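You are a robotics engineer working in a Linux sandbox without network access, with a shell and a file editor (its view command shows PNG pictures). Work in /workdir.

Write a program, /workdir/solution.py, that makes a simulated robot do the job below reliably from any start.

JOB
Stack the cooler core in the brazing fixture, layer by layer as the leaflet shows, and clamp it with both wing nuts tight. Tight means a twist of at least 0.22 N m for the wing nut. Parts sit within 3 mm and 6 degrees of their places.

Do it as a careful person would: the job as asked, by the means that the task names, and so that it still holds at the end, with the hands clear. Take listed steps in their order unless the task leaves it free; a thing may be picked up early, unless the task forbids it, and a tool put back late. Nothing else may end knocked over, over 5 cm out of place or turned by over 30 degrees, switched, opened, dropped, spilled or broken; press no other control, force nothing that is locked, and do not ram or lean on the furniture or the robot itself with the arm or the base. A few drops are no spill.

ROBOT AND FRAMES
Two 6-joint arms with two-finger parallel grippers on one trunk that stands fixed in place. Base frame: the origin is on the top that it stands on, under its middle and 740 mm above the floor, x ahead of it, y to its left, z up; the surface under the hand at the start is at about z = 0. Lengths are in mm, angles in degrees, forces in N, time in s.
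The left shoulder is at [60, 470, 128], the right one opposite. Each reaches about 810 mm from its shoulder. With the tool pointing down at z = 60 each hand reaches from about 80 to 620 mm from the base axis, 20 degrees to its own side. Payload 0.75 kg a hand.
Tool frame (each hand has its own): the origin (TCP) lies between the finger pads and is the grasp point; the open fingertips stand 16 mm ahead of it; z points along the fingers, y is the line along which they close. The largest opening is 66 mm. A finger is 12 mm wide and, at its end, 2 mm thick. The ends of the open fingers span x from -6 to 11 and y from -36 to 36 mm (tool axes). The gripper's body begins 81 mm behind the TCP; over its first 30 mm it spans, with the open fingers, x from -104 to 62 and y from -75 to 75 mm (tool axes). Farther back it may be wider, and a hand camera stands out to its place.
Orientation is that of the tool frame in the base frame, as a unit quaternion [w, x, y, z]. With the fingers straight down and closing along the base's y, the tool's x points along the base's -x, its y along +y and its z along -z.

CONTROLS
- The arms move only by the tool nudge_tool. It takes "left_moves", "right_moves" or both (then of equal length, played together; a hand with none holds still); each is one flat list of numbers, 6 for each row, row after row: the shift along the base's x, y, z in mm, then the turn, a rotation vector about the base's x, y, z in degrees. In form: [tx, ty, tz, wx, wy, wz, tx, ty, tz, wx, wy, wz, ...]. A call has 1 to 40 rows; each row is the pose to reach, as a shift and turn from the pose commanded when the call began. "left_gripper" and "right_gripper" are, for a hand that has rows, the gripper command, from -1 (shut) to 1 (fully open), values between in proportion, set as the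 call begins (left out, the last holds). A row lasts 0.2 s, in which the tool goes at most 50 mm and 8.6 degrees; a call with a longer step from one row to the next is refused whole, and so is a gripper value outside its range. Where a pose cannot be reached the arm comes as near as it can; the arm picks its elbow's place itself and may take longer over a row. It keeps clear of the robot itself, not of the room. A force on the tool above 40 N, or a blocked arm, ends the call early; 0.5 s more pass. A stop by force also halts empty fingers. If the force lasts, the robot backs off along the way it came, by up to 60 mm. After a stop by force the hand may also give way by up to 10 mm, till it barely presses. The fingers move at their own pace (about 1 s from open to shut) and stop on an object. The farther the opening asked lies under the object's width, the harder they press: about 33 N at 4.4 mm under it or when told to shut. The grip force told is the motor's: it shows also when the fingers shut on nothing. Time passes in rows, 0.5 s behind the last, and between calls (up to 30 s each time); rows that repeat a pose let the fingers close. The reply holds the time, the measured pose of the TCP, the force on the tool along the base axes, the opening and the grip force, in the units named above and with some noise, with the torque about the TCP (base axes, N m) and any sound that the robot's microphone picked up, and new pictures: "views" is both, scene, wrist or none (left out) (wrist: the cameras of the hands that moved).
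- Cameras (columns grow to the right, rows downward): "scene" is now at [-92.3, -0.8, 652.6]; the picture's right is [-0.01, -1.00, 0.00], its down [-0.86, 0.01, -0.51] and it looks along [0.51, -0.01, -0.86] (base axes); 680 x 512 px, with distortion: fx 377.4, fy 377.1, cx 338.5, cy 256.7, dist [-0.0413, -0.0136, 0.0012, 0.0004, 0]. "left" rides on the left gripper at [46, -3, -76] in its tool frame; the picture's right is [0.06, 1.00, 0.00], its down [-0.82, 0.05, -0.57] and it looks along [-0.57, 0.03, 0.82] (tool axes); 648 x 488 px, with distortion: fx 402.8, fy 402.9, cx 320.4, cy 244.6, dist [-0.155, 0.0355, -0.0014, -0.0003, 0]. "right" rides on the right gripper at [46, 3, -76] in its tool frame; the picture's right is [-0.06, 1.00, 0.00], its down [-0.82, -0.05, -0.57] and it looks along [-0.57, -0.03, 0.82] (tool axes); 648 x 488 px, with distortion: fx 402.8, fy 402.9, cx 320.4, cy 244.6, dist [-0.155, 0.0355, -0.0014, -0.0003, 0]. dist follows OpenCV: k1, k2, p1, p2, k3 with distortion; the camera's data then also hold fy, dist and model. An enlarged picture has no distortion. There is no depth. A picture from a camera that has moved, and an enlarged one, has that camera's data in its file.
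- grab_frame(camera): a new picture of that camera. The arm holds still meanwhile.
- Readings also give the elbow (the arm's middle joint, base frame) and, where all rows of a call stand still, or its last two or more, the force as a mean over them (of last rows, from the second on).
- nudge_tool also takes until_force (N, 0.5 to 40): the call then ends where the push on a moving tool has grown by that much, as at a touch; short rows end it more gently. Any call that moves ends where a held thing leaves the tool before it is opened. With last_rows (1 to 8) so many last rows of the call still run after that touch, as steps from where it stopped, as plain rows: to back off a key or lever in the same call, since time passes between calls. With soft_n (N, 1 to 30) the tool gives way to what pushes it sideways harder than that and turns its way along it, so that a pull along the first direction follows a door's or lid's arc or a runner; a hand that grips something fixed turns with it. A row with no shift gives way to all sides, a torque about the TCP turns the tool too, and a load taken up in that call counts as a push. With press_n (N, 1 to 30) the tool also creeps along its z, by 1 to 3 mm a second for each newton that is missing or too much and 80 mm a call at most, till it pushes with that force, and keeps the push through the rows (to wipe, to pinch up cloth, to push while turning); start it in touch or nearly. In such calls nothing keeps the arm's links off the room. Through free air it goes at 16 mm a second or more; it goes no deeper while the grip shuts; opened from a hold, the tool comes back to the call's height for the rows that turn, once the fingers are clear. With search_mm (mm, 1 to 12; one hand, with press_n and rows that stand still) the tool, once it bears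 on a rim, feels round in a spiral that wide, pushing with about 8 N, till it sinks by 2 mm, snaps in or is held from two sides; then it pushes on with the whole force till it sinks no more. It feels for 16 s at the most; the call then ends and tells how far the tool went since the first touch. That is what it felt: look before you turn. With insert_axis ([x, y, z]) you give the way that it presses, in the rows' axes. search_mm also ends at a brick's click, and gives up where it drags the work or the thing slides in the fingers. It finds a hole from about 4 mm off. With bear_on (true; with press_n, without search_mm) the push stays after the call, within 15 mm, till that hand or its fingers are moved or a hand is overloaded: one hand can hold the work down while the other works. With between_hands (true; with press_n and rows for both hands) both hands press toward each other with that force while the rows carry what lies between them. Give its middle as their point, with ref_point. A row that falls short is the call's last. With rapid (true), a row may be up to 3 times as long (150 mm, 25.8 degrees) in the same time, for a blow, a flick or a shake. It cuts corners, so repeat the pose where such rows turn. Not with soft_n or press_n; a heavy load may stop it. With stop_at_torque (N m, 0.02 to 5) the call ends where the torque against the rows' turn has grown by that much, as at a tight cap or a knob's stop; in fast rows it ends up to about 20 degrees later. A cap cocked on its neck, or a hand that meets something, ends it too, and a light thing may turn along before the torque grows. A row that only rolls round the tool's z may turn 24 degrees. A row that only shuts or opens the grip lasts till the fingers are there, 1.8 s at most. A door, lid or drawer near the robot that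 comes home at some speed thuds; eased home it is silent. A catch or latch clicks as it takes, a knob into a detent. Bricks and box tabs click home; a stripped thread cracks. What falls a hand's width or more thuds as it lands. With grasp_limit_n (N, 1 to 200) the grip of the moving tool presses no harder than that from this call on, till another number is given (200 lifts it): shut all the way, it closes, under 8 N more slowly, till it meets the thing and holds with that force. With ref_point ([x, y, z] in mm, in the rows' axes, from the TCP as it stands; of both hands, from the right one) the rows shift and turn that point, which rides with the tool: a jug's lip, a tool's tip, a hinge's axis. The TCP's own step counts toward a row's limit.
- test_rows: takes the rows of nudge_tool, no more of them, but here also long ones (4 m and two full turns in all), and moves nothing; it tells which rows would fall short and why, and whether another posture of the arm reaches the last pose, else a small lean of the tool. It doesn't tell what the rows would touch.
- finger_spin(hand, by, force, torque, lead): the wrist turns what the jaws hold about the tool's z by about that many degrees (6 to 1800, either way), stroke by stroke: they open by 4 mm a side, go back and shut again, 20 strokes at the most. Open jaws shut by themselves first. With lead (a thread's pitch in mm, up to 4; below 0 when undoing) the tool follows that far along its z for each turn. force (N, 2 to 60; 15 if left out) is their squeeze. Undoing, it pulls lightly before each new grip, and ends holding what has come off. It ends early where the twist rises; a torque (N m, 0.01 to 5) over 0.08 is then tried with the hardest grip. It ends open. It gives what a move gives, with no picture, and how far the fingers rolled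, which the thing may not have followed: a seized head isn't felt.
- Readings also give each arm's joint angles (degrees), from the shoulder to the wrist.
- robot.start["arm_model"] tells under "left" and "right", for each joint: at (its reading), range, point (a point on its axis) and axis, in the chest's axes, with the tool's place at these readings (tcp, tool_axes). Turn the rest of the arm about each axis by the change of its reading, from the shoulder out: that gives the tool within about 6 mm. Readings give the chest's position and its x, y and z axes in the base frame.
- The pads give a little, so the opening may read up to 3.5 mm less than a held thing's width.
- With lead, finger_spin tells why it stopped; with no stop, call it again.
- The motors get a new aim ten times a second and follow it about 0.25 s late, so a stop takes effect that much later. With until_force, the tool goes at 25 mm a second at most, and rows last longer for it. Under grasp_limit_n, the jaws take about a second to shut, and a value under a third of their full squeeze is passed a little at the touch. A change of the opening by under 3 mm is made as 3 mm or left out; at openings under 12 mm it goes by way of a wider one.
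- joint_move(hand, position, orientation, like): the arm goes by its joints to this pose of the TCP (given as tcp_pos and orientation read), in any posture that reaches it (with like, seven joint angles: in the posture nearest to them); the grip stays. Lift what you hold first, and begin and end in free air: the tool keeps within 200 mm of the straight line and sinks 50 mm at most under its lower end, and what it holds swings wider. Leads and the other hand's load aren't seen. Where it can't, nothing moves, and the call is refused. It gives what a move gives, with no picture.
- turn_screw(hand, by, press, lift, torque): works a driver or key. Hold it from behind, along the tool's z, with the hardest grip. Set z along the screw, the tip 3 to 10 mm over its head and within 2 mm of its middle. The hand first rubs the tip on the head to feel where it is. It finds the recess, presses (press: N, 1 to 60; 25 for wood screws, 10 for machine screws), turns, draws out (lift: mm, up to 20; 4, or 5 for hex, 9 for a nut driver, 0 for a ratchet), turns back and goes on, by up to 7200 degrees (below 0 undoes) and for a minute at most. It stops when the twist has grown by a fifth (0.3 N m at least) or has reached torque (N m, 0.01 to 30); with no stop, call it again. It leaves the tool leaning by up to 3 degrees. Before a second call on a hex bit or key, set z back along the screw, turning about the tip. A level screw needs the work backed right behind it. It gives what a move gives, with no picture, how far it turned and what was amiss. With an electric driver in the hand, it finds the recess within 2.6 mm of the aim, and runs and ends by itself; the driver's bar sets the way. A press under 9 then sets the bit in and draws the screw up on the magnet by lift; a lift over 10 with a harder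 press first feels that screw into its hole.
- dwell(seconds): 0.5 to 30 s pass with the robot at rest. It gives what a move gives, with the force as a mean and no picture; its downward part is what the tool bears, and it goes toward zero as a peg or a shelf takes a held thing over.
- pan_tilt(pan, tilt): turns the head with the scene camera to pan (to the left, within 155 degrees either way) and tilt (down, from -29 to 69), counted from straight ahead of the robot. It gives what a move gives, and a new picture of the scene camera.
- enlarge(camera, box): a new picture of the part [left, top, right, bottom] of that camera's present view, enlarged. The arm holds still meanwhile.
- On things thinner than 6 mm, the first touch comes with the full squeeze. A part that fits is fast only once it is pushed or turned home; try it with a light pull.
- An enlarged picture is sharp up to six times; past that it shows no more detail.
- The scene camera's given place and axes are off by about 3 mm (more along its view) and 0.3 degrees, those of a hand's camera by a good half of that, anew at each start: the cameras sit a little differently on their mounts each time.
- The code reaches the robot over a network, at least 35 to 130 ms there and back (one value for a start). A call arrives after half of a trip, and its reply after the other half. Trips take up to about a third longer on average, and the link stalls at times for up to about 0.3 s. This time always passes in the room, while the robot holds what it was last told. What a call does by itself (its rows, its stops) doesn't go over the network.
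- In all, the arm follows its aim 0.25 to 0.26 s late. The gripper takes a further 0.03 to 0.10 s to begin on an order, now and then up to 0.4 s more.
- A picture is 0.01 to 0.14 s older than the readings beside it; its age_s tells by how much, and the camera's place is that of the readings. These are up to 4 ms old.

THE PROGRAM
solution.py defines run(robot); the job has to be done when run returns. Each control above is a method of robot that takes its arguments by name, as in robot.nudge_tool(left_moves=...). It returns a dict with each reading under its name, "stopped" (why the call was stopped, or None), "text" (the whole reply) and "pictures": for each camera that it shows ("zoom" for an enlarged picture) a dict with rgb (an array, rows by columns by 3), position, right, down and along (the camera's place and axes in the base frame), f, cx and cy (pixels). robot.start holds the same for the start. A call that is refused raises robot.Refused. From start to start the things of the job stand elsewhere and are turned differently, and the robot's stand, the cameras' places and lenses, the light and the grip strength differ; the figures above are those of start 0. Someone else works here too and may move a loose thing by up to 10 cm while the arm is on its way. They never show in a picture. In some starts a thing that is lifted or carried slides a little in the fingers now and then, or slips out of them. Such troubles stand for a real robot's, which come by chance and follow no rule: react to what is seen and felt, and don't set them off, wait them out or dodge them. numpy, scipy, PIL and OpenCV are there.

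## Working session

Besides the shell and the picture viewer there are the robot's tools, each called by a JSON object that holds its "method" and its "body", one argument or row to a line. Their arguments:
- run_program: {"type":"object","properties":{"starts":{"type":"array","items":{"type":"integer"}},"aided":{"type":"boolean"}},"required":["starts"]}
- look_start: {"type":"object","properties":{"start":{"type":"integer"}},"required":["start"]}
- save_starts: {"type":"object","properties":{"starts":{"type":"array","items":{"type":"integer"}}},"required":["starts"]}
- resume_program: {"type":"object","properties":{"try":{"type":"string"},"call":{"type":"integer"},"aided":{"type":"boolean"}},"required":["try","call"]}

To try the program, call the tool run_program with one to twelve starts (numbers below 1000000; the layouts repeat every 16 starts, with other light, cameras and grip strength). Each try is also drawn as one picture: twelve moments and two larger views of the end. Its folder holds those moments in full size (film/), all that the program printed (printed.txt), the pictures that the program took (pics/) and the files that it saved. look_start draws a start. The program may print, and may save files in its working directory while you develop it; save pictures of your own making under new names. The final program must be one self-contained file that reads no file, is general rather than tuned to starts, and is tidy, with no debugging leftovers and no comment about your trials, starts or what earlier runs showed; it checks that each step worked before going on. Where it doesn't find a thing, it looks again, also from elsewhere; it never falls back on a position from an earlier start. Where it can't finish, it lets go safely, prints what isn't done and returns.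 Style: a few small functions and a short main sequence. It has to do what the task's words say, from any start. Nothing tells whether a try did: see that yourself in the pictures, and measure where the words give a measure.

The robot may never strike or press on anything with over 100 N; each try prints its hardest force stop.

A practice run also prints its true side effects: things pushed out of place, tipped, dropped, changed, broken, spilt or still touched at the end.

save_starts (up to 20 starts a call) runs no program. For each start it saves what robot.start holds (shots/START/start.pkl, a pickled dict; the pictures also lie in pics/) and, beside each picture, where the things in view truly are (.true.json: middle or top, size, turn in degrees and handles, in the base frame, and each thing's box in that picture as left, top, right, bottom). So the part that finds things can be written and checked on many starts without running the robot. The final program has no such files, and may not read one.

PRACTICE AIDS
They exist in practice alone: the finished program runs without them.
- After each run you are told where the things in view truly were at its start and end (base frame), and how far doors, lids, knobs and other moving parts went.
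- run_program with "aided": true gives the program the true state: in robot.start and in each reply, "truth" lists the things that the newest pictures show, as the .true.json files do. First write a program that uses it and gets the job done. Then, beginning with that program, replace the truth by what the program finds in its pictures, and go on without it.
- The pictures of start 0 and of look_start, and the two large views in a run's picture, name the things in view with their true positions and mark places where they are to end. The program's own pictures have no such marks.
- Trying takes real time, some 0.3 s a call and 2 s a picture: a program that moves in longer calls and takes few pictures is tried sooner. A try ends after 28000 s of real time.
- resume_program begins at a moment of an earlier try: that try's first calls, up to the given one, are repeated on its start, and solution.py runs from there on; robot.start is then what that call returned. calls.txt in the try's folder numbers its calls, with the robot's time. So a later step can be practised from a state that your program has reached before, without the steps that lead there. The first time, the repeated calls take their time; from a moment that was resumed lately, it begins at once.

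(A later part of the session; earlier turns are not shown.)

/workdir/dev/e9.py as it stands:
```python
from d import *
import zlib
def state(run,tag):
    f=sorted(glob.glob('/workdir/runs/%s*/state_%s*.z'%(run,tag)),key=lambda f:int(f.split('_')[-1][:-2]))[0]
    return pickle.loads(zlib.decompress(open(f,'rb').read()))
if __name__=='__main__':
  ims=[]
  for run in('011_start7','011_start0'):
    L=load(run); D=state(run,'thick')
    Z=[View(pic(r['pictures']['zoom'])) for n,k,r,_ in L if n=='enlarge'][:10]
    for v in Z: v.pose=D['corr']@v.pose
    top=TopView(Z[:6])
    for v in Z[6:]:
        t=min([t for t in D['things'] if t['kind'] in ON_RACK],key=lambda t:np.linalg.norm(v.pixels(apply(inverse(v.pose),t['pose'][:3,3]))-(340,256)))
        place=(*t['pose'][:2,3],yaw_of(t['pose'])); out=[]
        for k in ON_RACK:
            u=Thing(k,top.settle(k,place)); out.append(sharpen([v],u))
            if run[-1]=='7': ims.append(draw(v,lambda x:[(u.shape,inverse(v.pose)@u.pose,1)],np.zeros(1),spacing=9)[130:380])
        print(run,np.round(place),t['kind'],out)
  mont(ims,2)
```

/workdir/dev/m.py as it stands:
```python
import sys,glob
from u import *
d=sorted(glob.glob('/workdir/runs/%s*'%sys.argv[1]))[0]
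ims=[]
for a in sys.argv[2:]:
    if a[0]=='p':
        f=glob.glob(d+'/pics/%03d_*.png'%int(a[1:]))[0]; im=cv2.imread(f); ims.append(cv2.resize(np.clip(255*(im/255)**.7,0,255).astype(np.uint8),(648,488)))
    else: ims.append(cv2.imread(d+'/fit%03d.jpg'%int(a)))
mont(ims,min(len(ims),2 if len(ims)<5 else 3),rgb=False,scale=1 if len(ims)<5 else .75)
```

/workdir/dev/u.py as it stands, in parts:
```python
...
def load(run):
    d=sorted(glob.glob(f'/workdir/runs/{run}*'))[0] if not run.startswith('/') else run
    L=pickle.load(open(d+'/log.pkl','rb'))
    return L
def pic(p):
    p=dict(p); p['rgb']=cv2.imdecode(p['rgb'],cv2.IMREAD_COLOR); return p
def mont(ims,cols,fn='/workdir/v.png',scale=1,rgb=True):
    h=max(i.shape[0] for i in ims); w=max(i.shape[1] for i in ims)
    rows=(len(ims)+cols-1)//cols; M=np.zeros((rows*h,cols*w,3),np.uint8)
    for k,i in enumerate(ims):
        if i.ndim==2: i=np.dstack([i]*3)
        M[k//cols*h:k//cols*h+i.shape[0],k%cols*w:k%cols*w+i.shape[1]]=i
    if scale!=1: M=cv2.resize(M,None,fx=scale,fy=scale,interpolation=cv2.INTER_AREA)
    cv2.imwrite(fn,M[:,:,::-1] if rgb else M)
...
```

View /workdir/v.png

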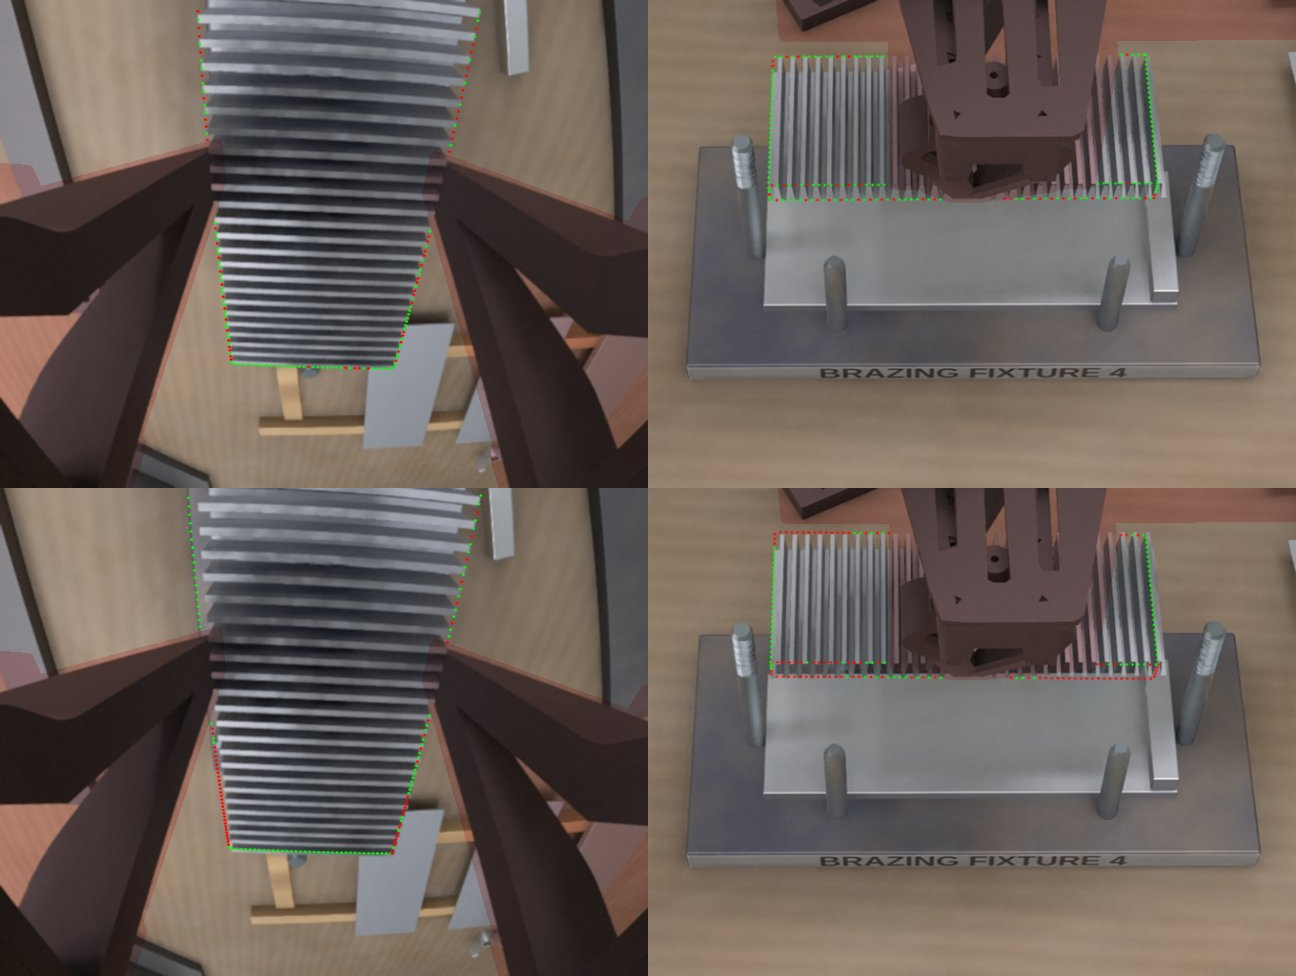

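```bash
cd /workdir; sed -n 148,225p runs/028_start35/trace.txt | cut -c1-170; echo; sed -n 160,262p runs/028_start37/trace.txt | cut -c1-170
```

```text
  trim z37 [ 0.2  0.   0.5 -0.1 -0.2  0. ] @276
  lower z34 [-0.7  1.1 -0.1 -0.   0.1  0. ] @277
  fit 60 @281 in_place/head long bar q 0.95/198 s 0.92 x [-0.9 -0.5 -0.2  0.1 -0.1 -0.1]
  in_place True
== narrow fin @281 t586
 take left narrow fin [354.6 362.1   0. ] yaw 35 hold [0.  0.  4.5] lean 0 @281 t586
  fit 61 @284 take_bearings q 0.93/25 s 0.87 x [-0.   0.1 -0.  -0.  -0.  -0. ]
  lower z34 [ 0.5 -0.5  2.3 -0.  -0.1 -0.1] @285
  fit 62 @286 look_at/hand narrow fin q 0.62/110 s 0.63 x [ 1.4 -0.4 -0.1  0.  -0.   0.7]
  top 9.9
  lower z4 [-0.3  0.   0.6 -0.  -0.  -0.2] @288
  trim z4 [-0.3  0.   0.6 -0.  -0.  -0.2] @288
 took gap 31.9 force 10.5 @291 t608
  fit 63 @294 check_grip/hand narrow fin q 0.71/132 s 0.65 x [-2.4 -0.8 -0.5  0.  -2.4 -0.4]
  trim z104 [ 0.1 -0.4  0.6 -0.5 -0.1  0.1] @296
  fit 64 @297 check_grip/hand narrow fin q 0.60/129 s 0.52 x [-1.2 -0.3 -1.5 -0.  -1.9 -0.2]
  fit 65 @298 check_aim/head narrow fin q 0.38/155 s 0.09 x [ 3.1 -0.  -0.6 -0.   1.   0. ]
  trim z105 [-0.3  0.2  0.6 -0.3  0.1  0.1] @300
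  fit 66 @301 check_grip/hand narrow fin q 0.73/125 s 0.75 x [ 1.8 -0.2  0.1 -0.  -0.5  0.5]
  fit 67 @302 check_aim/head narrow fin q 0.53/138 s 0.39 x [ 2.8  0.6  0.5 -0.   1.5 -0.1]
  trim z105 [ 0.4 -0.2 -0.9 -0.  -0.2 -0.1] @305
  fit 68 @306 check_grip/hand narrow fin q 0.69/131 s 0.53 x [ 1.2 -2.5 -1.9  0.1 -0.9 -0.9]
  fit 69 @307 check_aim/head narrow fin q 0.69/138 s 0.68 x [-0.1  0.4  0.6 -0.1  0.3 -0. ]
  trim z106 [-0.   0.4  1.5  0.2 -0.2 -0. ] @309
TROUBLE @309 t634 the narrow fin does not come to rest over its place
  lower z38 [ 1.5 -0.9  0.7 -0.  -0.2 -0.2] @313
  lower z8 [ 2.1  0.2  0.9  0.2 -0.2  0.1] @314
survey @326 t660 missing []
== narrow fin @326 t660
 take left narrow fin [356.8 362.3   0. ] yaw 36 hold [0.  0.  4.5] lean 0 @326 t660
  fit 70 @328 take_bearings q 0.95/26 s 0.89 x [-0.   0.1 -0.  -0.  -0.  -0. ]
  lower z34 [-0.9 -0.7  0.6 -0.1 -0.1  0.1] @329
  fit 71 @330 look_at/hand narrow fin q 0.58/113 s 0.57 x [ 1.6 -0.6 -0.1  0.  -0.   1.7]
  top 9.9
  lower z4 [ 0.8 -0.1  0.3 -0.  -0.2  0.3] @332
  trim z4 [ 0.8 -0.1  0.3 -0.  -0.2  0.3] @332
 took gap 31.9 force 10.8 @335 t679
  fit 72 @338 check_grip/hand narrow fin q 0.71/132 s 0.73 x [-2.2 -0.8 -0.7  0.1 -2.2 -0.2]
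  trim z104 [-0.3  0.1 -0.1 -0.1  0.2 -0.2] @340
  fit 73 @341 check_grip/hand narrow fin q 0.73/123 s 0.71 x [ 2.6  0.  -0.8 -0.1 -2.4  0.3]
  fit 74 @342 check_aim/head narrow fin q 0.52/138 s 0.43 x [ 4.2 -0.1  1.2 -0.2  3.9 -0.5]
  trim z103 [-0.1 -0.4  0.5 -0.1 -0.3  0. ] @346
  fit 75 @347 check_grip/hand narrow fin q 0.62/131 s 0.53 x [-1.9 -0.3  0.6  0.1 -1.7 -0.3]
  fit 76 @348 check_aim/head narrow fin q 0.60/152 s 0.05 x [ 0.9 -0.4  0.3 -0.3  1.1 -0.1]
  trim z103 [ 0.3 -0.2 -0.1  0.1  0.2  0. ] @349
  fit 77 @350 check_grip/hand narrow fin q 0.86/122 s 0.50 x [ 0.7  0.1  0.2 -0.  -0.3 -0.1]
  fit 78 @351 check_aim/head narrow fin q 0.63/139 s 0.14 x [ 1.6 -0.3  0.  -0.1  1.2 -0.1]
  trim z102 [-0.7 -0.2  0.5  0.5  0.5 -0. ] @355
TROUBLE @355 t708 the narrow fin does not come to rest over its place
  lower z34 [ 1.6 -0.2  1.1 -0.1 -0.2 -0.1] @359
  lower z4 [ 0.5 -1.4  1.6 -0.  -0.4 -0.2] @360
survey @372 t734 missing []
== narrow fin @372 t734
 take left narrow fin [357.4 361.    0. ] yaw 35 hold [0.  0.  4.5] lean 0 @372 t734
  fit 79 @374 take_bearings q 0.98/34 s 0.91 x [-0.   0.1 -0.  -0.  -0.  -0. ]
  lower z34 [-0.7 -0.3 -0.4 -0.1 -0.2 -0.2] @375
  fit 80 @376 look_at/hand narrow fin q 0.60/118 s 0.56 x [ 7.5  0.7  1.  -0.  -0.1  0.1]
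  lower z35 [ 0.7 -0.9  1.2 -0.1 -0.  -0.3] @377
  fit 81 @378 look_at/hand narrow fin q 0.58/110 s 0.54 x [ 0.1 -1.5 -0.   0.  -0.   0.5]
  top 10.9
  lower z5 [ 0.7 -0.3  0.2 -0.  -0.2 -0.3] @380
  trim z5 [ 0.7 -0.3  0.2 -0.  -0.2 -0.3] @380
 took gap 31.9 force 10.6 @383 t755
  fit 82 @386 check_grip/hand narrow fin q 0.82/129 s 0.70 x [-1.   0.2  0.4 -0.  -0.3 -0.5]
  trim z103 [ 0.3 -0.2  0.5  0.2 -0.3 -0.1] @391
  fit 83 @392 check_grip/hand narrow fin q 0.94/122 s 0.61 x [-0.5 -0.2  0.6  0.  -0.   0.4]
  fit 84 @393 check_aim/head narrow fin q 0.74/138 s 0.32 x [ 0.  -0.9 -0.6 -0.3  0.1 -0. ]
  trim z103 [ 0.1 -0.3 -0.6  0.3 -0.2 -0.1] @395
  fit 85 @396 check_grip/hand narrow fin q 0.69/132 s 0.66 x [-1.3  0.4 -2.1 -0.  -2.4  0.4]
  fit 86 @397 check_aim/head narrow fin q 0.74/136 s 0.72 x [ 4.8  0.3  0.1 -0.2  2.2 -0.2]
  trim z105 [ 0.5  0.2 -0.2 -0.1  0.1  0.1] @399
  fit 87 @400 check_grip/hand narrow fin q 0.72/130 s 0.67 x [-1.1 -0.9 -0.3  0.1 -2.5  0.2]
  fit 88 @401 check_aim/head narrow fin q 0.63/136 s 0.00 x [ 2.9 -0.1  0.3 -0.1  2.2 -0.3]
  trim z105 [-0.  -0.5 -0.6  0.1  0.2  0.1] @405
TROUBLE @405 t787 the narrow fin does not come to rest over its place
  lower z36 [-0.6 -0.3  1.1 -0.1 -0.3 -0.1] @409
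  lower z6 [ 0.6 -0.3  1.7 -0.2 -0.4  0.1] @410
survey @422 t814 missing []

  lower z35 [-0.9 -1.7 -0.9 -0.3 -0.  -0.1] @271
  trim z35 [ 0.1  0.1 -0.6  0.2 -0.3 -0.2] @272
  lower z32 [-0.6 -0.6 -0.2 -0.2 -0.2 -0.1] @273
  fit 69 @277 in_place/head long bar q 0.82/199 s 0.82 x [ 0.7  0.2 -0.1  0.4  0.1 -0. ]
  in_place True
== narrow fin @277 t549
 take left narrow fin [384.9 281.    0. ] yaw 101 hold [0.  0.  4.5] lean 0 @277 t549
  fit 70 @279 take_bearings q 0.00/0 s 0.00 x [0. 0. 0. 0. 0. 0.]
  lower z34 [ 0.3 -0.7 -0.3 -0.1 -0.1  0.1] @280
  fit 71 @281 look_at/hand narrow fin q 0.64/113 s 0.58 x [ 0.2  0.5  0.5  0.  -0.  -0. ]
  top 10.5
  lower z5 [ 0.6 -0.8  1.1 -0.2 -0.1  0.3] @283
  trim z5 [-0.6  0.4  1.2  0.2  0.5 -0. ] @286
 took gap 32.0 force 10.3 @289 t572
  fit 72 @293 check_grip/hand narrow fin q 0.79/129 s 0.64 x [ 0.5 -0.2  0.4  0.   1.1 -0.1]
  trim z104 [ 0.2 -0.  -2.1  0.1 -0.1 -0.1] @294
  fit 73 @295 check_grip/hand narrow fin q 0.91/132 s 0.58 x [ 1.2 -0.8 -2.3  0.1 -0.9  0.1]
  fit 74 @296 check_aim/head narrow fin q 0.80/139 s 0.55 x [-2.   0.4  0.3  0.3 -0.2 -0.1]
  trim z106 [ 0.  -0.2 -0.8 -0.4  0.5  0. ] @298
  fit 75 @299 check_grip/hand narrow fin q 0.88/133 s 0.70 x [ 2.9  0.  -1.4 -0.  -0.3  0.1]
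  fit 76 @300 check_aim/head narrow fin q 0.51/138 s 0.23 x [-2.5  0.6  0.7  0.  -0.4 -0. ]
  trim z107 [ 0.  -0.3 -1.   0.1  0.7  0.1] @304
  fit 77 @305 check_grip/hand narrow fin q 0.96/138 s 0.63 x [ 2.6  0.5 -1.9 -0.   0.2 -0. ]
  fit 78 @306 check_aim/head narrow fin q 0.57/139 s 0.24 x [-1.   1.2  0.8 -0.2 -0.4  0. ]
  trim z109 [ 0.5 -0.8 -0.1 -0.2  0.2  0.1] @310
TROUBLE @310 t605 the narrow fin does not come to rest over its place
  lower z41 [ 0.5 -0.1  0.4  0.  -0.   0.1] @315
  lower z11 [ 0.  -0.3  0.3 -0.   0.1  0.2] @316
survey @329 t638 missing []
== narrow fin @329 t638
 take left narrow fin [384.9 280.7   0. ] yaw 102 hold [0.  0.  4.5] lean 0 @329 t638
  fit 79 @332 take_bearings q 0.00/0 s 0.00 x [0. 0. 0. 0. 0. 0.]
  lower z34 [-1.7  0.6  0.   0.1  0.2 -0. ] @333
  fit 80 @334 look_at/hand narrow fin q 0.70/107 s 0.68 x [-5.6  0.3 -0.3 -0.   0.  -0.8]
  lower z34 [-0.5  0.7  0.1 -0.   0.1  0.1] @335
  fit 81 @336 look_at/hand narrow fin q 0.72/112 s 0.68 x [-0.2 -0.8 -0.  -0.   0.  -0.2]
  top 9.7
  lower z4 [-0.9  1.4 -0.6  0.3  0.   0.2] @338
  trim z4 [ 0.7  0.3 -0.5 -0.  -0.4 -0.3] @339
 took gap 32.0 force 10.8 @342 t662
  fit 82 @346 check_grip/hand narrow fin q 0.68/135 s 0.68 x [ 0.5  0.4 -1.8 -0.1 -1.2  0.2]
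  trim z104 [-0.3  0.1  0.2 -0.2  0.3  0. ] @349
  fit 83 @350 check_grip/hand narrow fin q 0.69/133 s 0.58 x [-0.2  0.5 -1.2 -0.  -1.1  0.1]
  fit 84 @351 check_aim/head narrow fin q 0.81/140 s 0.75 x [-0.4  0.5  0.6 -0.   0.1 -0. ]
  trim z105 [-0.4  0.8 -2.1  0.3 -0.2 -0.1] @355
  fit 85 @356 check_grip/hand narrow fin q 0.91/124 s 0.29 x [ 1.5 -2.4 -0.   0.2  2.8  0.2]
  fit 86 @357 check_aim/head narrow fin q 0.76/135 s 0.65 x [ 2.3  0.8  0.4 -0.1  0.5  0. ]
  trim z105 [ 0.6 -0.8  0.3 -0.4 -0.5 -0.1] @361
  fit 87 @362 check_grip/hand narrow fin q 0.68/122 s 0.64 x [ 7.2 -1.3  2.   0.1 -7.1 -0.6]
  fit 88 @363 check_aim/head narrow fin q 0.77/141 s 0.10 x [ 6.2 -1.   1.4  0.4  4.3  0.6]
  trim z102 [-0.   0.1 -1.1 -0.1 -0.1 -0.1] @367
TROUBLE @367 t701 the narrow fin does not come to rest over its place
  lower z34 [ 1.2 -0.8  1.5 -0.  -0.1  0. ] @372
  lower z4 [ 1.4 -1.   2.  -0.1 -0.3  0.1] @373
survey @386 t735 missing []
== narrow fin @386 t735
 take left narrow fin [386.3 279.7   0. ] yaw 102 hold [0.  0.  4.5] lean 0 @386 t735
  fit 89 @389 take_bearings q 0.00/0 s 0.00 x [0. 0. 0. 0. 0. 0.]
  lower z34 [ 1.8 -2.   0.7 -0.1 -0.2  0.1] @390
  fit 90 @391 look_at/hand narrow fin q 0.52/117 s 0.48 x [ 6.8  0.1  0.6  0.  -0.1  0.7]
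  lower z35 [ 0.5 -2.8 -0.3 -0.1 -0.3 -0.2] @392
  fit 91 @393 look_at/hand narrow fin q 0.70/113 s 0.65 x [ 0.   0.9 -0.5  0.   0.   0.4]
  top 10.1
  lower z5 [ 1.3 -1.8  1.4 -0.1 -0.3 -0.1] @395
  trim z5 [ 0.1  0.5  1.5  0.5  0.1 -0. ] @397
 took gap 32.0 force 10.9 @400 t761
  fit 92 @404 check_grip/hand narrow fin q 0.67/132 s 0.64 x [ 0.7  0.4 -1.8 -0.  -1.1 -0.6]
  trim z107 [ 0.4 -0.2 -1.4  0.3 -0.1  0. ] @408
  fit 93 @409 check_grip/hand narrow fin q 0.81/134 s 0.61 x [-0.3 -0.   1.6  0.   1.   0.5]
  fit 94 @410 check_aim/head narrow fin q 0.97/138 s 0.93 x [-0.8 -0.1  0.1  0.3  0.  -0.1]
  trim z105 [-0.  -1.   0.5 -0.1 -0.7 -0.2] @414
  lower z39 [ 0.3 -0.4  0.3 -0.1 -0.1 -0.1] @415
  trim z39 [ 0.3 -0.4  0.3 -0.1 -0.1 -0.1] @415
  lower z39 [-1.8 -0.5  1.   0.   0.1 -0.1] @418
  fit 95 @422 in_place/head narrow fin q 0.93/211 s 0.91 x [-0.3  0.8  0.3 -0.6 -0.1  0.1]
  in_place True
== long bar @422 t803
 take left long bar [465.9 164.5   0. ] yaw 75 hold [0.  0.  4.5] lean 0 @422 t803
  fit 96 @426 take_bearings q 0.98/61 s 0.86 x [-0.  0. -0. -0. -0. -0.]
  lower z34 [ 0.4 -1.   0.7  0.   0.  -0.1] @427
  fit 97 @428 look_at/hand long bar q 0.74/104 s 0.67 x [-0.1 -0.4 -0.2  0.   0.   0.3]
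  top 9.8
  lower z4 [-0.1  1.2  1.6 -0.   0.1 -0.2] @430
  trim z4 [-0.1 -0.1 -0.4 -0.2  0.3 -0.1] @431
 took gap 8.9 force 22.1 @434 t828
  fit 98 @438 check_grip/hand long bar q 1.00/105 s 0.90 x [ 1.6 -0.2 -1.9  0.  -0.8  0. ]
  trim z105 [ 0.1  0.1 -1.   0.  -0.  -0.1] @440
  fit 99 @441 check_grip/hand long bar q 0.89/106 s 0.92 x [ 0.8  0.1 -0.7 -0.  -0.1 -0.1]
  fit 100 @442 check_aim/head long bar q 0.98/121 s 0.93 x [-1.2  0.9  1.9 -0.1  0.7 -0. ]
  trim z103 [ 0.5  0.  -0.3  0.5  0.2 -0.1] @444
  lower z48 [-1.  -0.5 -2.1  0.2  0.3  0.1] @445
  trim z48 [-0.9 -0.3 -0.1  0.   0.2  0.1] @446
  lower z47 [ 1.4  1.2 -0.1  0.   0.1  0. ] @447
  lower z39 [ 1.6  2.  -1.5  0.2  0.   0.1] @448
  fit 101 @452 in_place/head long bar q 0.99/191 s 0.99 x [-3.2  1.1  0.1 -0.3  0.  -0. ]
  in_place False
TROUBLE @452 t861 the long bar does not lie in its place
survey @463 t874 missing ['long bar']
== long bar @463 t874
TROUBLE @463 t874 no long bar is to be seen
survey @471 t878 missing ['long bar']
== long bar @471 t878
TROUBLE @471 t878 no long bar is to be seen
```

```bash
cd /workdir/dev; python3 m.py 028_start35 62 63 64 65 66 67 73 74 88
```

```text
(no output)
```

View /workdir/v.png

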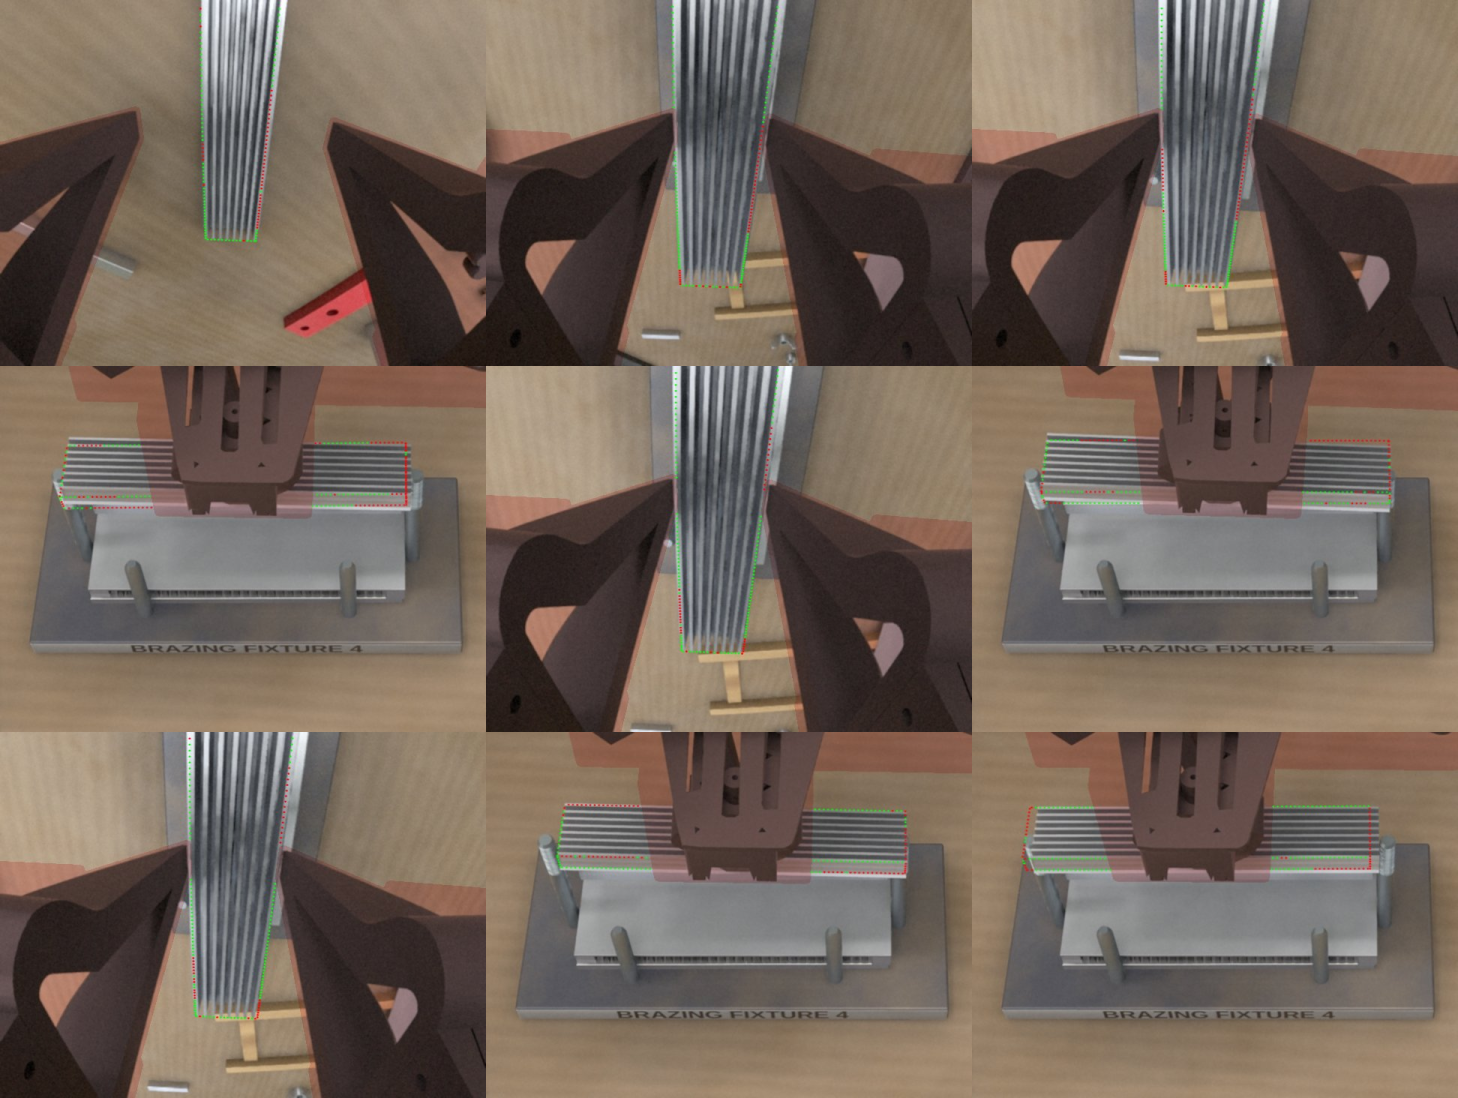

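```bash
cd /workdir/dev; cat u.py d.py e16.py; python3 - <<'E'
from d import *
L=load('028_start34')
a=pic(L[153][2]['pictures']['zoom'])['rgb']; b=pic(L[138][2]['pictures']['left'])['rgb']
L=load('028_start35')
c=pic(L[286][2]['pictures']['left'])['rgb']; d=pic(L[298][2]['pictures']['zoom'])['rgb']
g=lambda im:np.clip(255*(im/255)**.7,0,255).astype(np.uint8)
z=lambda im,x,y,w,h:cv2.resize(g(im[y:y+h,x:x+w]),(648,488),interpolation=cv2.INTER_CUBIC)
mont([z(a,110,130,120,90),z(a,440,130,120,90),z(b,230,0,240,180),z(c,250,250,120,90),z(d,70,90,160,120),z(d,460,90,160,120)],3,scale=.75)
E
```

```text
import numpy as np, cv2, pickle, glob, sys
from scipy.spatial.transform import Rotation as Rot
np.set_printoptions(precision=2,suppress=True,linewidth=200)
def load(run):
    d=sorted(glob.glob(f'/workdir/runs/{run}*'))[0] if not run.startswith('/') else run
    L=pickle.load(open(d+'/log.pkl','rb'))
    return L
def pic(p):
    p=dict(p); p['rgb']=cv2.imdecode(p['rgb'],cv2.IMREAD_COLOR); return p
def mont(ims,cols,fn='/workdir/v.png',scale=1,rgb=True):
    h=max(i.shape[0] for i in ims); w=max(i.shape[1] for i in ims)
    rows=(len(ims)+cols-1)//cols; M=np.zeros((rows*h,cols*w,3),np.uint8)
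    for k,i in enumerate(ims):
        if i.ndim==2: i=np.dstack([i]*3)
        M[k//cols*h:k//cols*h+i.shape[0],k%cols*w:k%cols*w+i.shape[1]]=i
    if scale!=1: M=cv2.resize(M,None,fx=scale,fy=scale,interpolation=cv2.INTER_AREA)
    cv2.imwrite(fn,M[:,:,::-1] if rgb else M)
def plot(panels,fn='/workdir/v.png',W=1200,H=200):
    M=np.full((H*len(panels),W,3),255,np.uint8); cols=[(200,0,0),(0,120,255),(0,160,0),(160,0,160),(0,0,0)]
    for k,ys in enumerate(panels):
        lo=min(np.min(y) for y in ys); hi=max(np.max(y) for y in ys)+1e-9
        for y,c in zip(ys,cols):
            P=np.c_[60+np.arange(len(y))*(W-70)/max(1,len(y)-1),k*H+H-12-(np.array(y)-lo)/(hi-lo)*(H-24)].astype(np.int32)
            cv2.polylines(M,[P],False,c,1,cv2.LINE_AA)
            for p in P: cv2.circle(M,tuple(p),2,c,-1)
        cv2.putText(M,'%.2f'%hi,(0,k*H+16),0,.45,(0,0,0)); cv2.putText(M,'%.2f'%lo,(0,k*H+H-8),0,.45,(0,0,0)); cv2.line(M,(0,k*H),(W,k*H),(0,0,0))
    cv2.imwrite(fn,M)
import numpy as np, cv2, pickle, glob, sys, time
from u import load,pic,mont,plot
from sol import *
import sol
def draw(view,scene,x,scale=1,spacing=5,box=None):
    im=view.image.copy(); im[view.open==0]*=(1,.7,.7); im=np.clip(im*min(2.0,max(1,110/im.mean())),0,255).astype(np.uint8)
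    im=cv2.resize(im,None,fx=scale,fy=scale,interpolation=cv2.INTER_CUBIC)
    p,n,_,o=expected_edges(view,scene,x,spacing)
    if len(p):
        e,c=view.nearest_edges(p,n,2)
        for u,ee,cc in zip(p,e,c): cv2.circle(im,tuple(np.round(((u+.5)*scale-.5)*16).astype(int)),11,(0,255,0) if abs(ee)<1.2 and cc>.4 else (255,0,0),-1,cv2.LINE_AA,4)
    if box is not None: im=im[int(box[1]*scale):int(box[3]*scale),int(box[0]*scale):int(box[2]*scale)]
    return im
def tiles(i):
    L=load('00%d_start%d'%(4 if i<8 else 5,i))
    return [View(pic(r['pictures']['zoom'])) for n,k,r,c in L if n=='enlarge'],[r['truth'] for n,k,r,c in L if n=='pan_tilt'][0]
NAMES={'thick side plate':'thick plate','thin parting sheet':'thin sheet'}
def true_things(tr):
    out=[]
    for t in tr:
        k=NAMES.get(t['name'],t['name'])
        if k in SIZES: out.append(Thing(k,flat(*t['centre'][:2],t['foot_top_z'][0],t['yaw']+(90 if k=='wing nut' else 0))))
    return out
class Fake:
    def __init__(s,L): s.start=dict(L[0][2]); s.start['pictures']={k:pic(v) for k,v in s.start['pictures'].items()}
def trace(L,hand):
    """(index, name, time, aim, joints, reply, kwargs) for each move of a hand"""
    a=Arm(Fake(L),hand); cmd=a.chain.pose(a.joints); out=[]; aim=a.joints
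    for i,(n,k,r,_) in enumerate(L):
        if 'refused' in r or hand+'_tcp_pos' not in r: continue
        if n=='joint_move' and k['hand']==hand: cmd=frame(k['position']); cmd[:3,:3]=Rotation.from_quat(np.roll(k['orientation'],-1)).as_matrix()
        elif hand+'_moves' in k:
            row=np.array(k[hand+'_moves'][-6:]); c=frame(turn=row[3:])@cmd; c[:3,3]=cmd[:3,3]+row[:3]; cmd=c
        elif n!='dwell': continue
        a.read(r); aim=a.chain.solve(cmd,a.joints); out.append((i,n,r['time'],aim,a.joints,r,k))
    return out
from d import *
from e9 import state
L=load('016_start7'); D=state('016_start7','end'); F=[t for t in D['things'] if t['kind']=='fixture'][0]['pose']
a=Arm(Fake(L),'left'); a.errors=D['arms'][0]['errors']
class R:
    def grab_frame(s,camera): return {'pictures':{camera:pic(L[s.i][2]['pictures'][camera])}}
a.robot=R(); rng=np.random.default_rng(1)
def upto(i):
    for n,k,r,_ in L[i:0:-1]:
        if 'left_tcp_pos' in r: a.read(r); break
for kind,idx in(('wide fin',(163,165,173,175,176,179,180,184,191,413,423,425,426,431,438)),('narrow fin',(286,295,298,299,302,303,313))):
  for i in idx:
    upto(i); base=a.pose@inverse(Hold(kind,0,0).pose); n=L[i][0]
    if n=='grab_frame': a.robot.i=i; v=a.picture()
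    else: v=View(pic(L[i][2]['pictures']['zoom'])); v.pose=D['corr']@v.pose; a.hide_in(v)
    if i in(163,165,413,286): base=flat(*base[:2,3],0,yaw_of(base))
    if i in(191,438,313): base=F@flat(0,0,{191:17,438:40,313:28.5}[i])
    out=[]; t0=time.time()
    for k in range(6):
        t=Thing(kind,base@flat(rng.uniform(-5,5),rng.uniform(-2,2),rng.uniform(-1,1),rng.uniform(-1,1)))
        ok=locate(v,t,spread(4,2,1.5,.7,1.5,1.5),must_tell=[1]); out.append(step_between(base,t.pose) if ok is not None else np.full(6,np.nan))
    out=np.array(out); print(kind,i,n[:4],'x',out[:,0].round(1),'y',out[:,1].round(1),'z',out[:,2].round(1))
```

View /workdir/v.png

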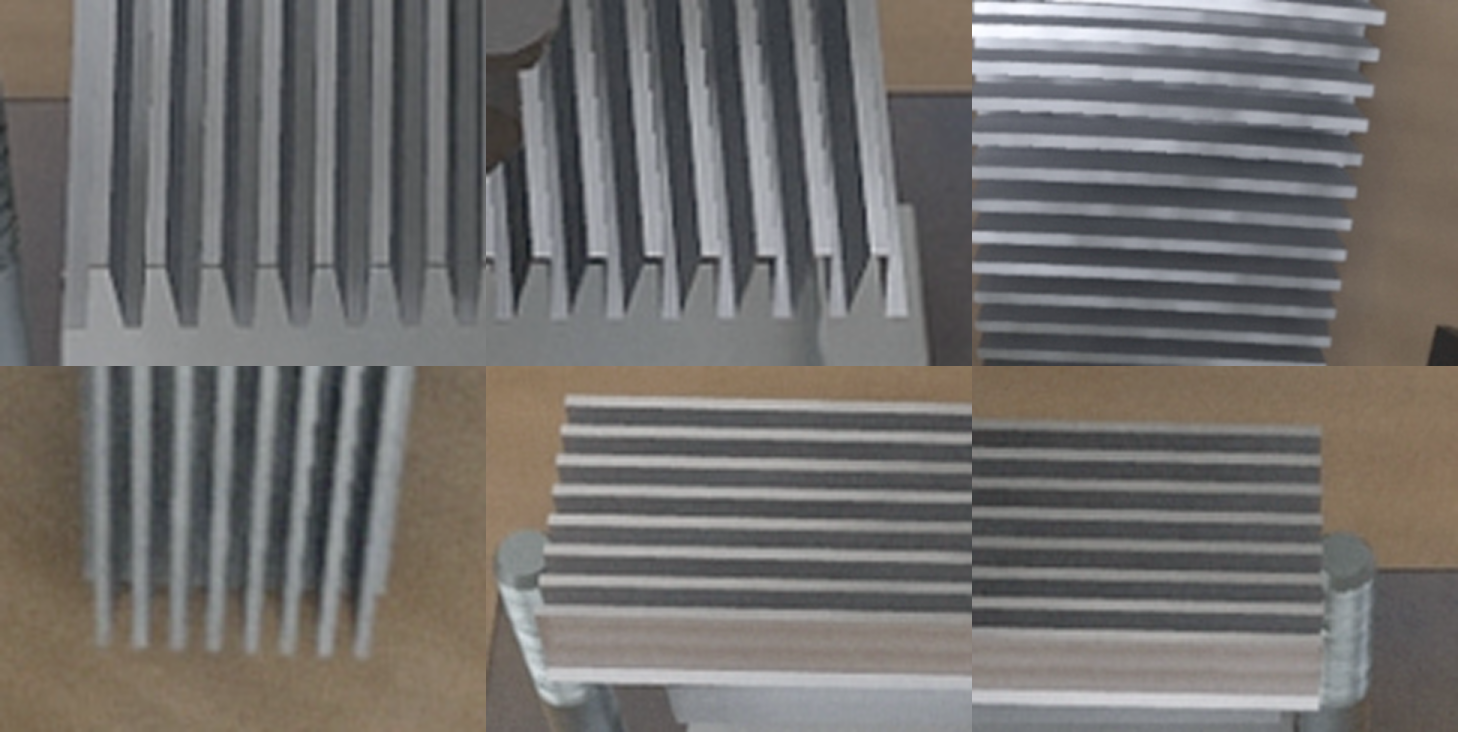

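```bash
cd /workdir; grep -h "check_aim" runs/028_start3*/trace.txt | grep -v " fin " | cut -c7-120 | awk '{$1="";$2=""; print}' | head -70; grep -h "in_place/head" runs/028_start3*/trace.txt | cut -c7-120 | awk '{$1="";$2="";$3=""; print}'
```

```text
  check_aim/head thick plate q 0.95/178 s 0.86 x [-0.1 0.5 0.2 -0.4 0.3 -0.2]
  check_aim/hand fixture q 0.85/151 s 0.79 x [-0.3 -0.4 -0.5 0. 0. -0. ]
  check_aim/hand fixture q 0.95/123 s 0.93 x [ 0.2 0.1 -0.3 0. 0. 0. ]
  check_aim/head thin sheet q 0.76/165 s 0.68 x [-0.2 0.3 0.2 -0.1 -0.2 0.1]
  check_aim/head long bar q 0.89/117 s 0.86 x [-2.8 0.3 0.1 0.1 -1.3 -0. ]
  check_aim/head long bar q 0.89/117 s 0.88 x [-0.7 0.2 -0.2 0.1 -0.6 -0. ]
  check_aim/head long bar q 0.84/120 s 0.27 x [-1.3 0.1 0.3 -0.2 -0.6 -0. ]
  check_aim/head thin sheet q 0.82/171 s 0.74 x [-0. 0. -0. 0. 0.1 -0.1]
  check_aim/hand fixture q 0.93/119 s 0.91 x [-0.7 0.1 -0.2 0. -0. 0. ]
  check_aim/hand fixture q 0.92/120 s 0.89 x [-0.5 -0. -0. 0. -0. -0. ]
  check_aim/hand fixture q 0.93/249 s 0.85 x [-0.1 0. -0.3 0. -0. -0. ]
  check_aim/head thick plate q 0.94/181 s 0.94 x [-0.1 0.8 0.2 -0.4 0.2 -0.1]
  check_aim/head graphite block q 0.85/174 s 0.82 x [ 0.4 0.3 0.4 -0.1 0.2 -0.1]
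  check_aim/head thick plate q 0.90/125 s 0.74 x [-0.1 1.2 0.5 -0.2 0.2 -0.1]
  check_aim/hand fixture q 0.90/141 s 0.81 x [-0.3 -0.6 -0.2 0. 0. -0. ]
  check_aim/hand fixture q 0.92/175 s 0.90 x [ 0.5 0.3 -0.8 0. -0. -0. ]
  check_aim/hand fixture q 0.88/175 s 0.85 x [ 0.6 0.3 -0.9 0. -0.1 -0. ]
  check_aim/head thin sheet q 0.74/123 s 0.60 x [-0.5 1.1 0.3 -0.2 -0.1 0. ]
  check_aim/head long bar q 0.78/119 s 0.51 x [-1. -0. -0.3 0.1 -0.8 0. ]
  check_aim/head long bar q 0.90/118 s 0.85 x [ 0.5 -0. -0.6 0.1 -0.2 0. ]
  check_aim/head long bar q 0.93/119 s 0.75 x [-1.1 -0. 0.2 0.2 -0.1 -0. ]
  check_aim/head thick plate q 0.99/167 s 0.96 x [ 1. 0.5 -0.1 -0.4 0.3 -0.1]
  check_aim/hand fixture q 0.90/145 s 0.88 x [-1.5 -0. -0.1 0. -0. 0. ]
  check_aim/head thick plate q 0.99/164 s 0.98 x [-0.9 1.2 0.7 -0.3 0. -0.1]
  check_aim/hand fixture q 0.83/145 s 0.76 x [-0. -0.7 -0.5 0. 0. -0. ]
  check_aim/hand fixture q 0.89/126 s 0.86 x [ 0.1 -0.2 -0.2 0. -0. -0. ]
  check_aim/head thin sheet q 0.79/165 s 0.72 x [-0.7 1.1 1. -0.1 -0.1 0.1]
  check_aim/head long bar q 0.92/118 s 0.69 x [-1. -0.3 -0.5 -0. -0.7 -0. ]
  check_aim/head thick plate q 0.99/163 s 0.98 x [ 1.1 1.5 0.7 -0.6 0.4 -0.1]
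  check_aim/hand fixture q 0.85/139 s 0.82 x [-1.3 -0.7 0. 0. -0. -0.1]
  check_aim/hand fixture q 0.87/144 s 0.84 x [ 0. -0.3 -0.1 -0. -0. -0. ]
  check_aim/hand fixture q 0.88/143 s 0.85 x [ 0.2 -0.5 -0.1 0. -0. -0. ]
  check_aim/hand fixture q 0.88/143 s 0.84 x [ 0.1 -0.3 0. -0. -0. -0. ]
  check_aim/head thick plate q 0.98/171 s 0.96 x [ 0.1 0.3 0.1 -0.2 0.2 -0.1]
  check_aim/head thick plate q 1.00/173 s 1.00 x [ 0.4 0.4 0.2 -0.2 0.2 -0.1]
  check_aim/hand fixture q 0.90/141 s 0.87 x [-0.7 0.6 -0.2 -0. -0. 0. ]
  check_aim/hand fixture q 0.88/140 s 0.85 x [-0.9 0.7 -0.2 -0. -0. 0. ]
  check_aim/hand fixture q 0.89/141 s 0.87 x [-0.1 0.3 -0.1 -0. -0. -0. ]
  check_aim/head thin sheet q 0.84/178 s 0.80 x [ 0.5 0.1 0.1 -0. 0.1 -0. ]
  check_aim/head long bar q 0.83/122 s 0.58 x [ 0.5 0.5 -0.6 -0.2 0.3 0. ]
  check_aim/head long bar q 0.98/121 s 0.93 x [-1.2 0.9 1.9 -0.1 0.7 -0. ]
   thick plate q 0.88/212 s 0.83 x [ 0.2 0.3 -0.5 -0.7 -0.4 -0.1]
   short bar q 0.81/53 s 0.78 x [-0.1 1.1 0.1 -0. 0. -0.1]
   wide fin q 0.82/190 s 0.73 x [ 1.9 0.4 0.2 0.5 0.1 -0.1]
   short bar q 0.80/82 s 0.77 x [-0.7 1.2 0.2 -0.1 -0.1 0.1]
   thin sheet q 0.74/196 s 0.66 x [ 0.3 -0.4 0.2 0.2 0.1 0.1]
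   long bar q 0.88/195 s 0.87 x [ 0.4 1.4 0. 0.2 -0.1 -0. ]
   narrow fin q 0.95/209 s 0.95 x [ 0.1 0.8 0.3 -0.7 0.2 0.2]
   long bar q 0.95/188 s 0.57 x [ 0.3 0.7 0.1 -0.5 0.1 0. ]
   thin sheet q 0.98/192 s 0.91 x [-0.6 0.5 -0.1 -0. -0.3 -0.2]
   short bar q 0.95/43 s 0.94 x [-1.4 0.7 0.1 -0.1 -0.1 0.3]
   wide fin q 0.60/165 s 0.60 x [ 2. -0.4 -0.2 -0.3 0.3 0.1]
   short bar q 0.79/85 s 0.73 x [-0.7 0.5 0. -0.3 -0.1 -0. ]
   thick plate q 0.86/195 s 0.83 x [-0.1 0.7 0.1 -1.6 0.3 0.2]
   graphite block q 0.86/203 s 0.83 x [-0.2 -0.5 -0.2 -0.3 0.3 0.2]
   thick plate q 1.00/170 s 0.99 x [ 0. -0.2 -0.7 -0.3 -0.1 -0.2]
   short bar q 0.71/68 s 0.67 x [-0.7 0.2 0. 0.1 -0.1 -1.1]
   wide fin q 0.72/156 s 0.73 x [ 1.1 -2.1 -0.4 0.4 0.1 -0.1]
   short bar q 0.97/35 s 0.96 x [-0.5 0.8 0.1 -0.1 -0.1 -0.2]
   thin sheet q 0.68/180 s 0.57 x [ 0.3 -0.6 0.2 0.1 0. 0.2]
   long bar q 0.75/196 s 0.56 x [ 0.8 -0. -0.1 0.3 -0. 0. ]
   narrow fin q 0.90/213 s 0.88 x [ 0.4 0.8 0.1 -0.8 0. 0.2]
   long bar q 0.88/190 s 0.88 x [ 0.1 0.7 0. -0.5 -0.1 0.1]
   thick plate q 0.95/214 s 0.93 x [-0.6 1.1 -0.3 -1.4 0. 0. ]
   short bar q 0.89/83 s 0.59 x [-0.7 1. 0.1 -0.1 0.1 0. ]
   thick plate q 0.94/214 s 0.92 x [-0.5 -0.3 -0.5 -1.7 -0.1 0.2]
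   short bar q 0.78/53 s 0.74 x [-1.2 -0.7 -0.1 0.1 -0. -0.1]
   wide fin q 0.82/178 s 0.61 x [2.1 0.1 0.1 0.3 0.1 0.1]
   short bar q 0.88/83 s 0.86 x [-0.1 0.1 -0. -0.1 -0.1 -0.3]
   thin sheet q 0.71/200 s 0.62 x [ 0.6 -1.2 -0.1 0.3 0.1 -0. ]
   long bar q 0.95/198 s 0.92 x [-0.9 -0.5 -0.2 0.1 -0.1 -0.1]
   thick plate q 0.94/191 s 0.91 x [-0.7 -0.4 -0.3 -0.6 0.1 0.1]
   short bar q 0.73/56 s 0.71 x [-2.6 0.4 0. -0.1 -0.1 -0.3]
   thick plate q 1.00/208 s 1.00 x [-0.1 0.4 -0.3 -0.5 -0.1 0.1]
   short bar q 0.95/84 s 0.95 x [-0.2 1.1 0.1 -0.3 0.1 -0.4]
   wide fin q 0.91/167 s 0.88 x [ 1.2 0.7 -0.1 0.3 0.3 0.3]
   short bar q 0.99/78 s 0.98 x [ 0.6 0.4 0. 0. -0.1 0.1]
   thin sheet q 0.97/199 s 0.96 x [ 0.2 0.6 0.2 -1.1 -0.2 -0.1]
   long bar q 0.82/199 s 0.82 x [ 0.7 0.2 -0.1 0.4 0.1 -0. ]
   narrow fin q 0.93/211 s 0.91 x [-0.3 0.8 0.3 -0.6 -0.1 0.1]
   long bar q 0.99/191 s 0.99 x [-3.2 1.1 0.1 -0.3 0. -0. ]
```

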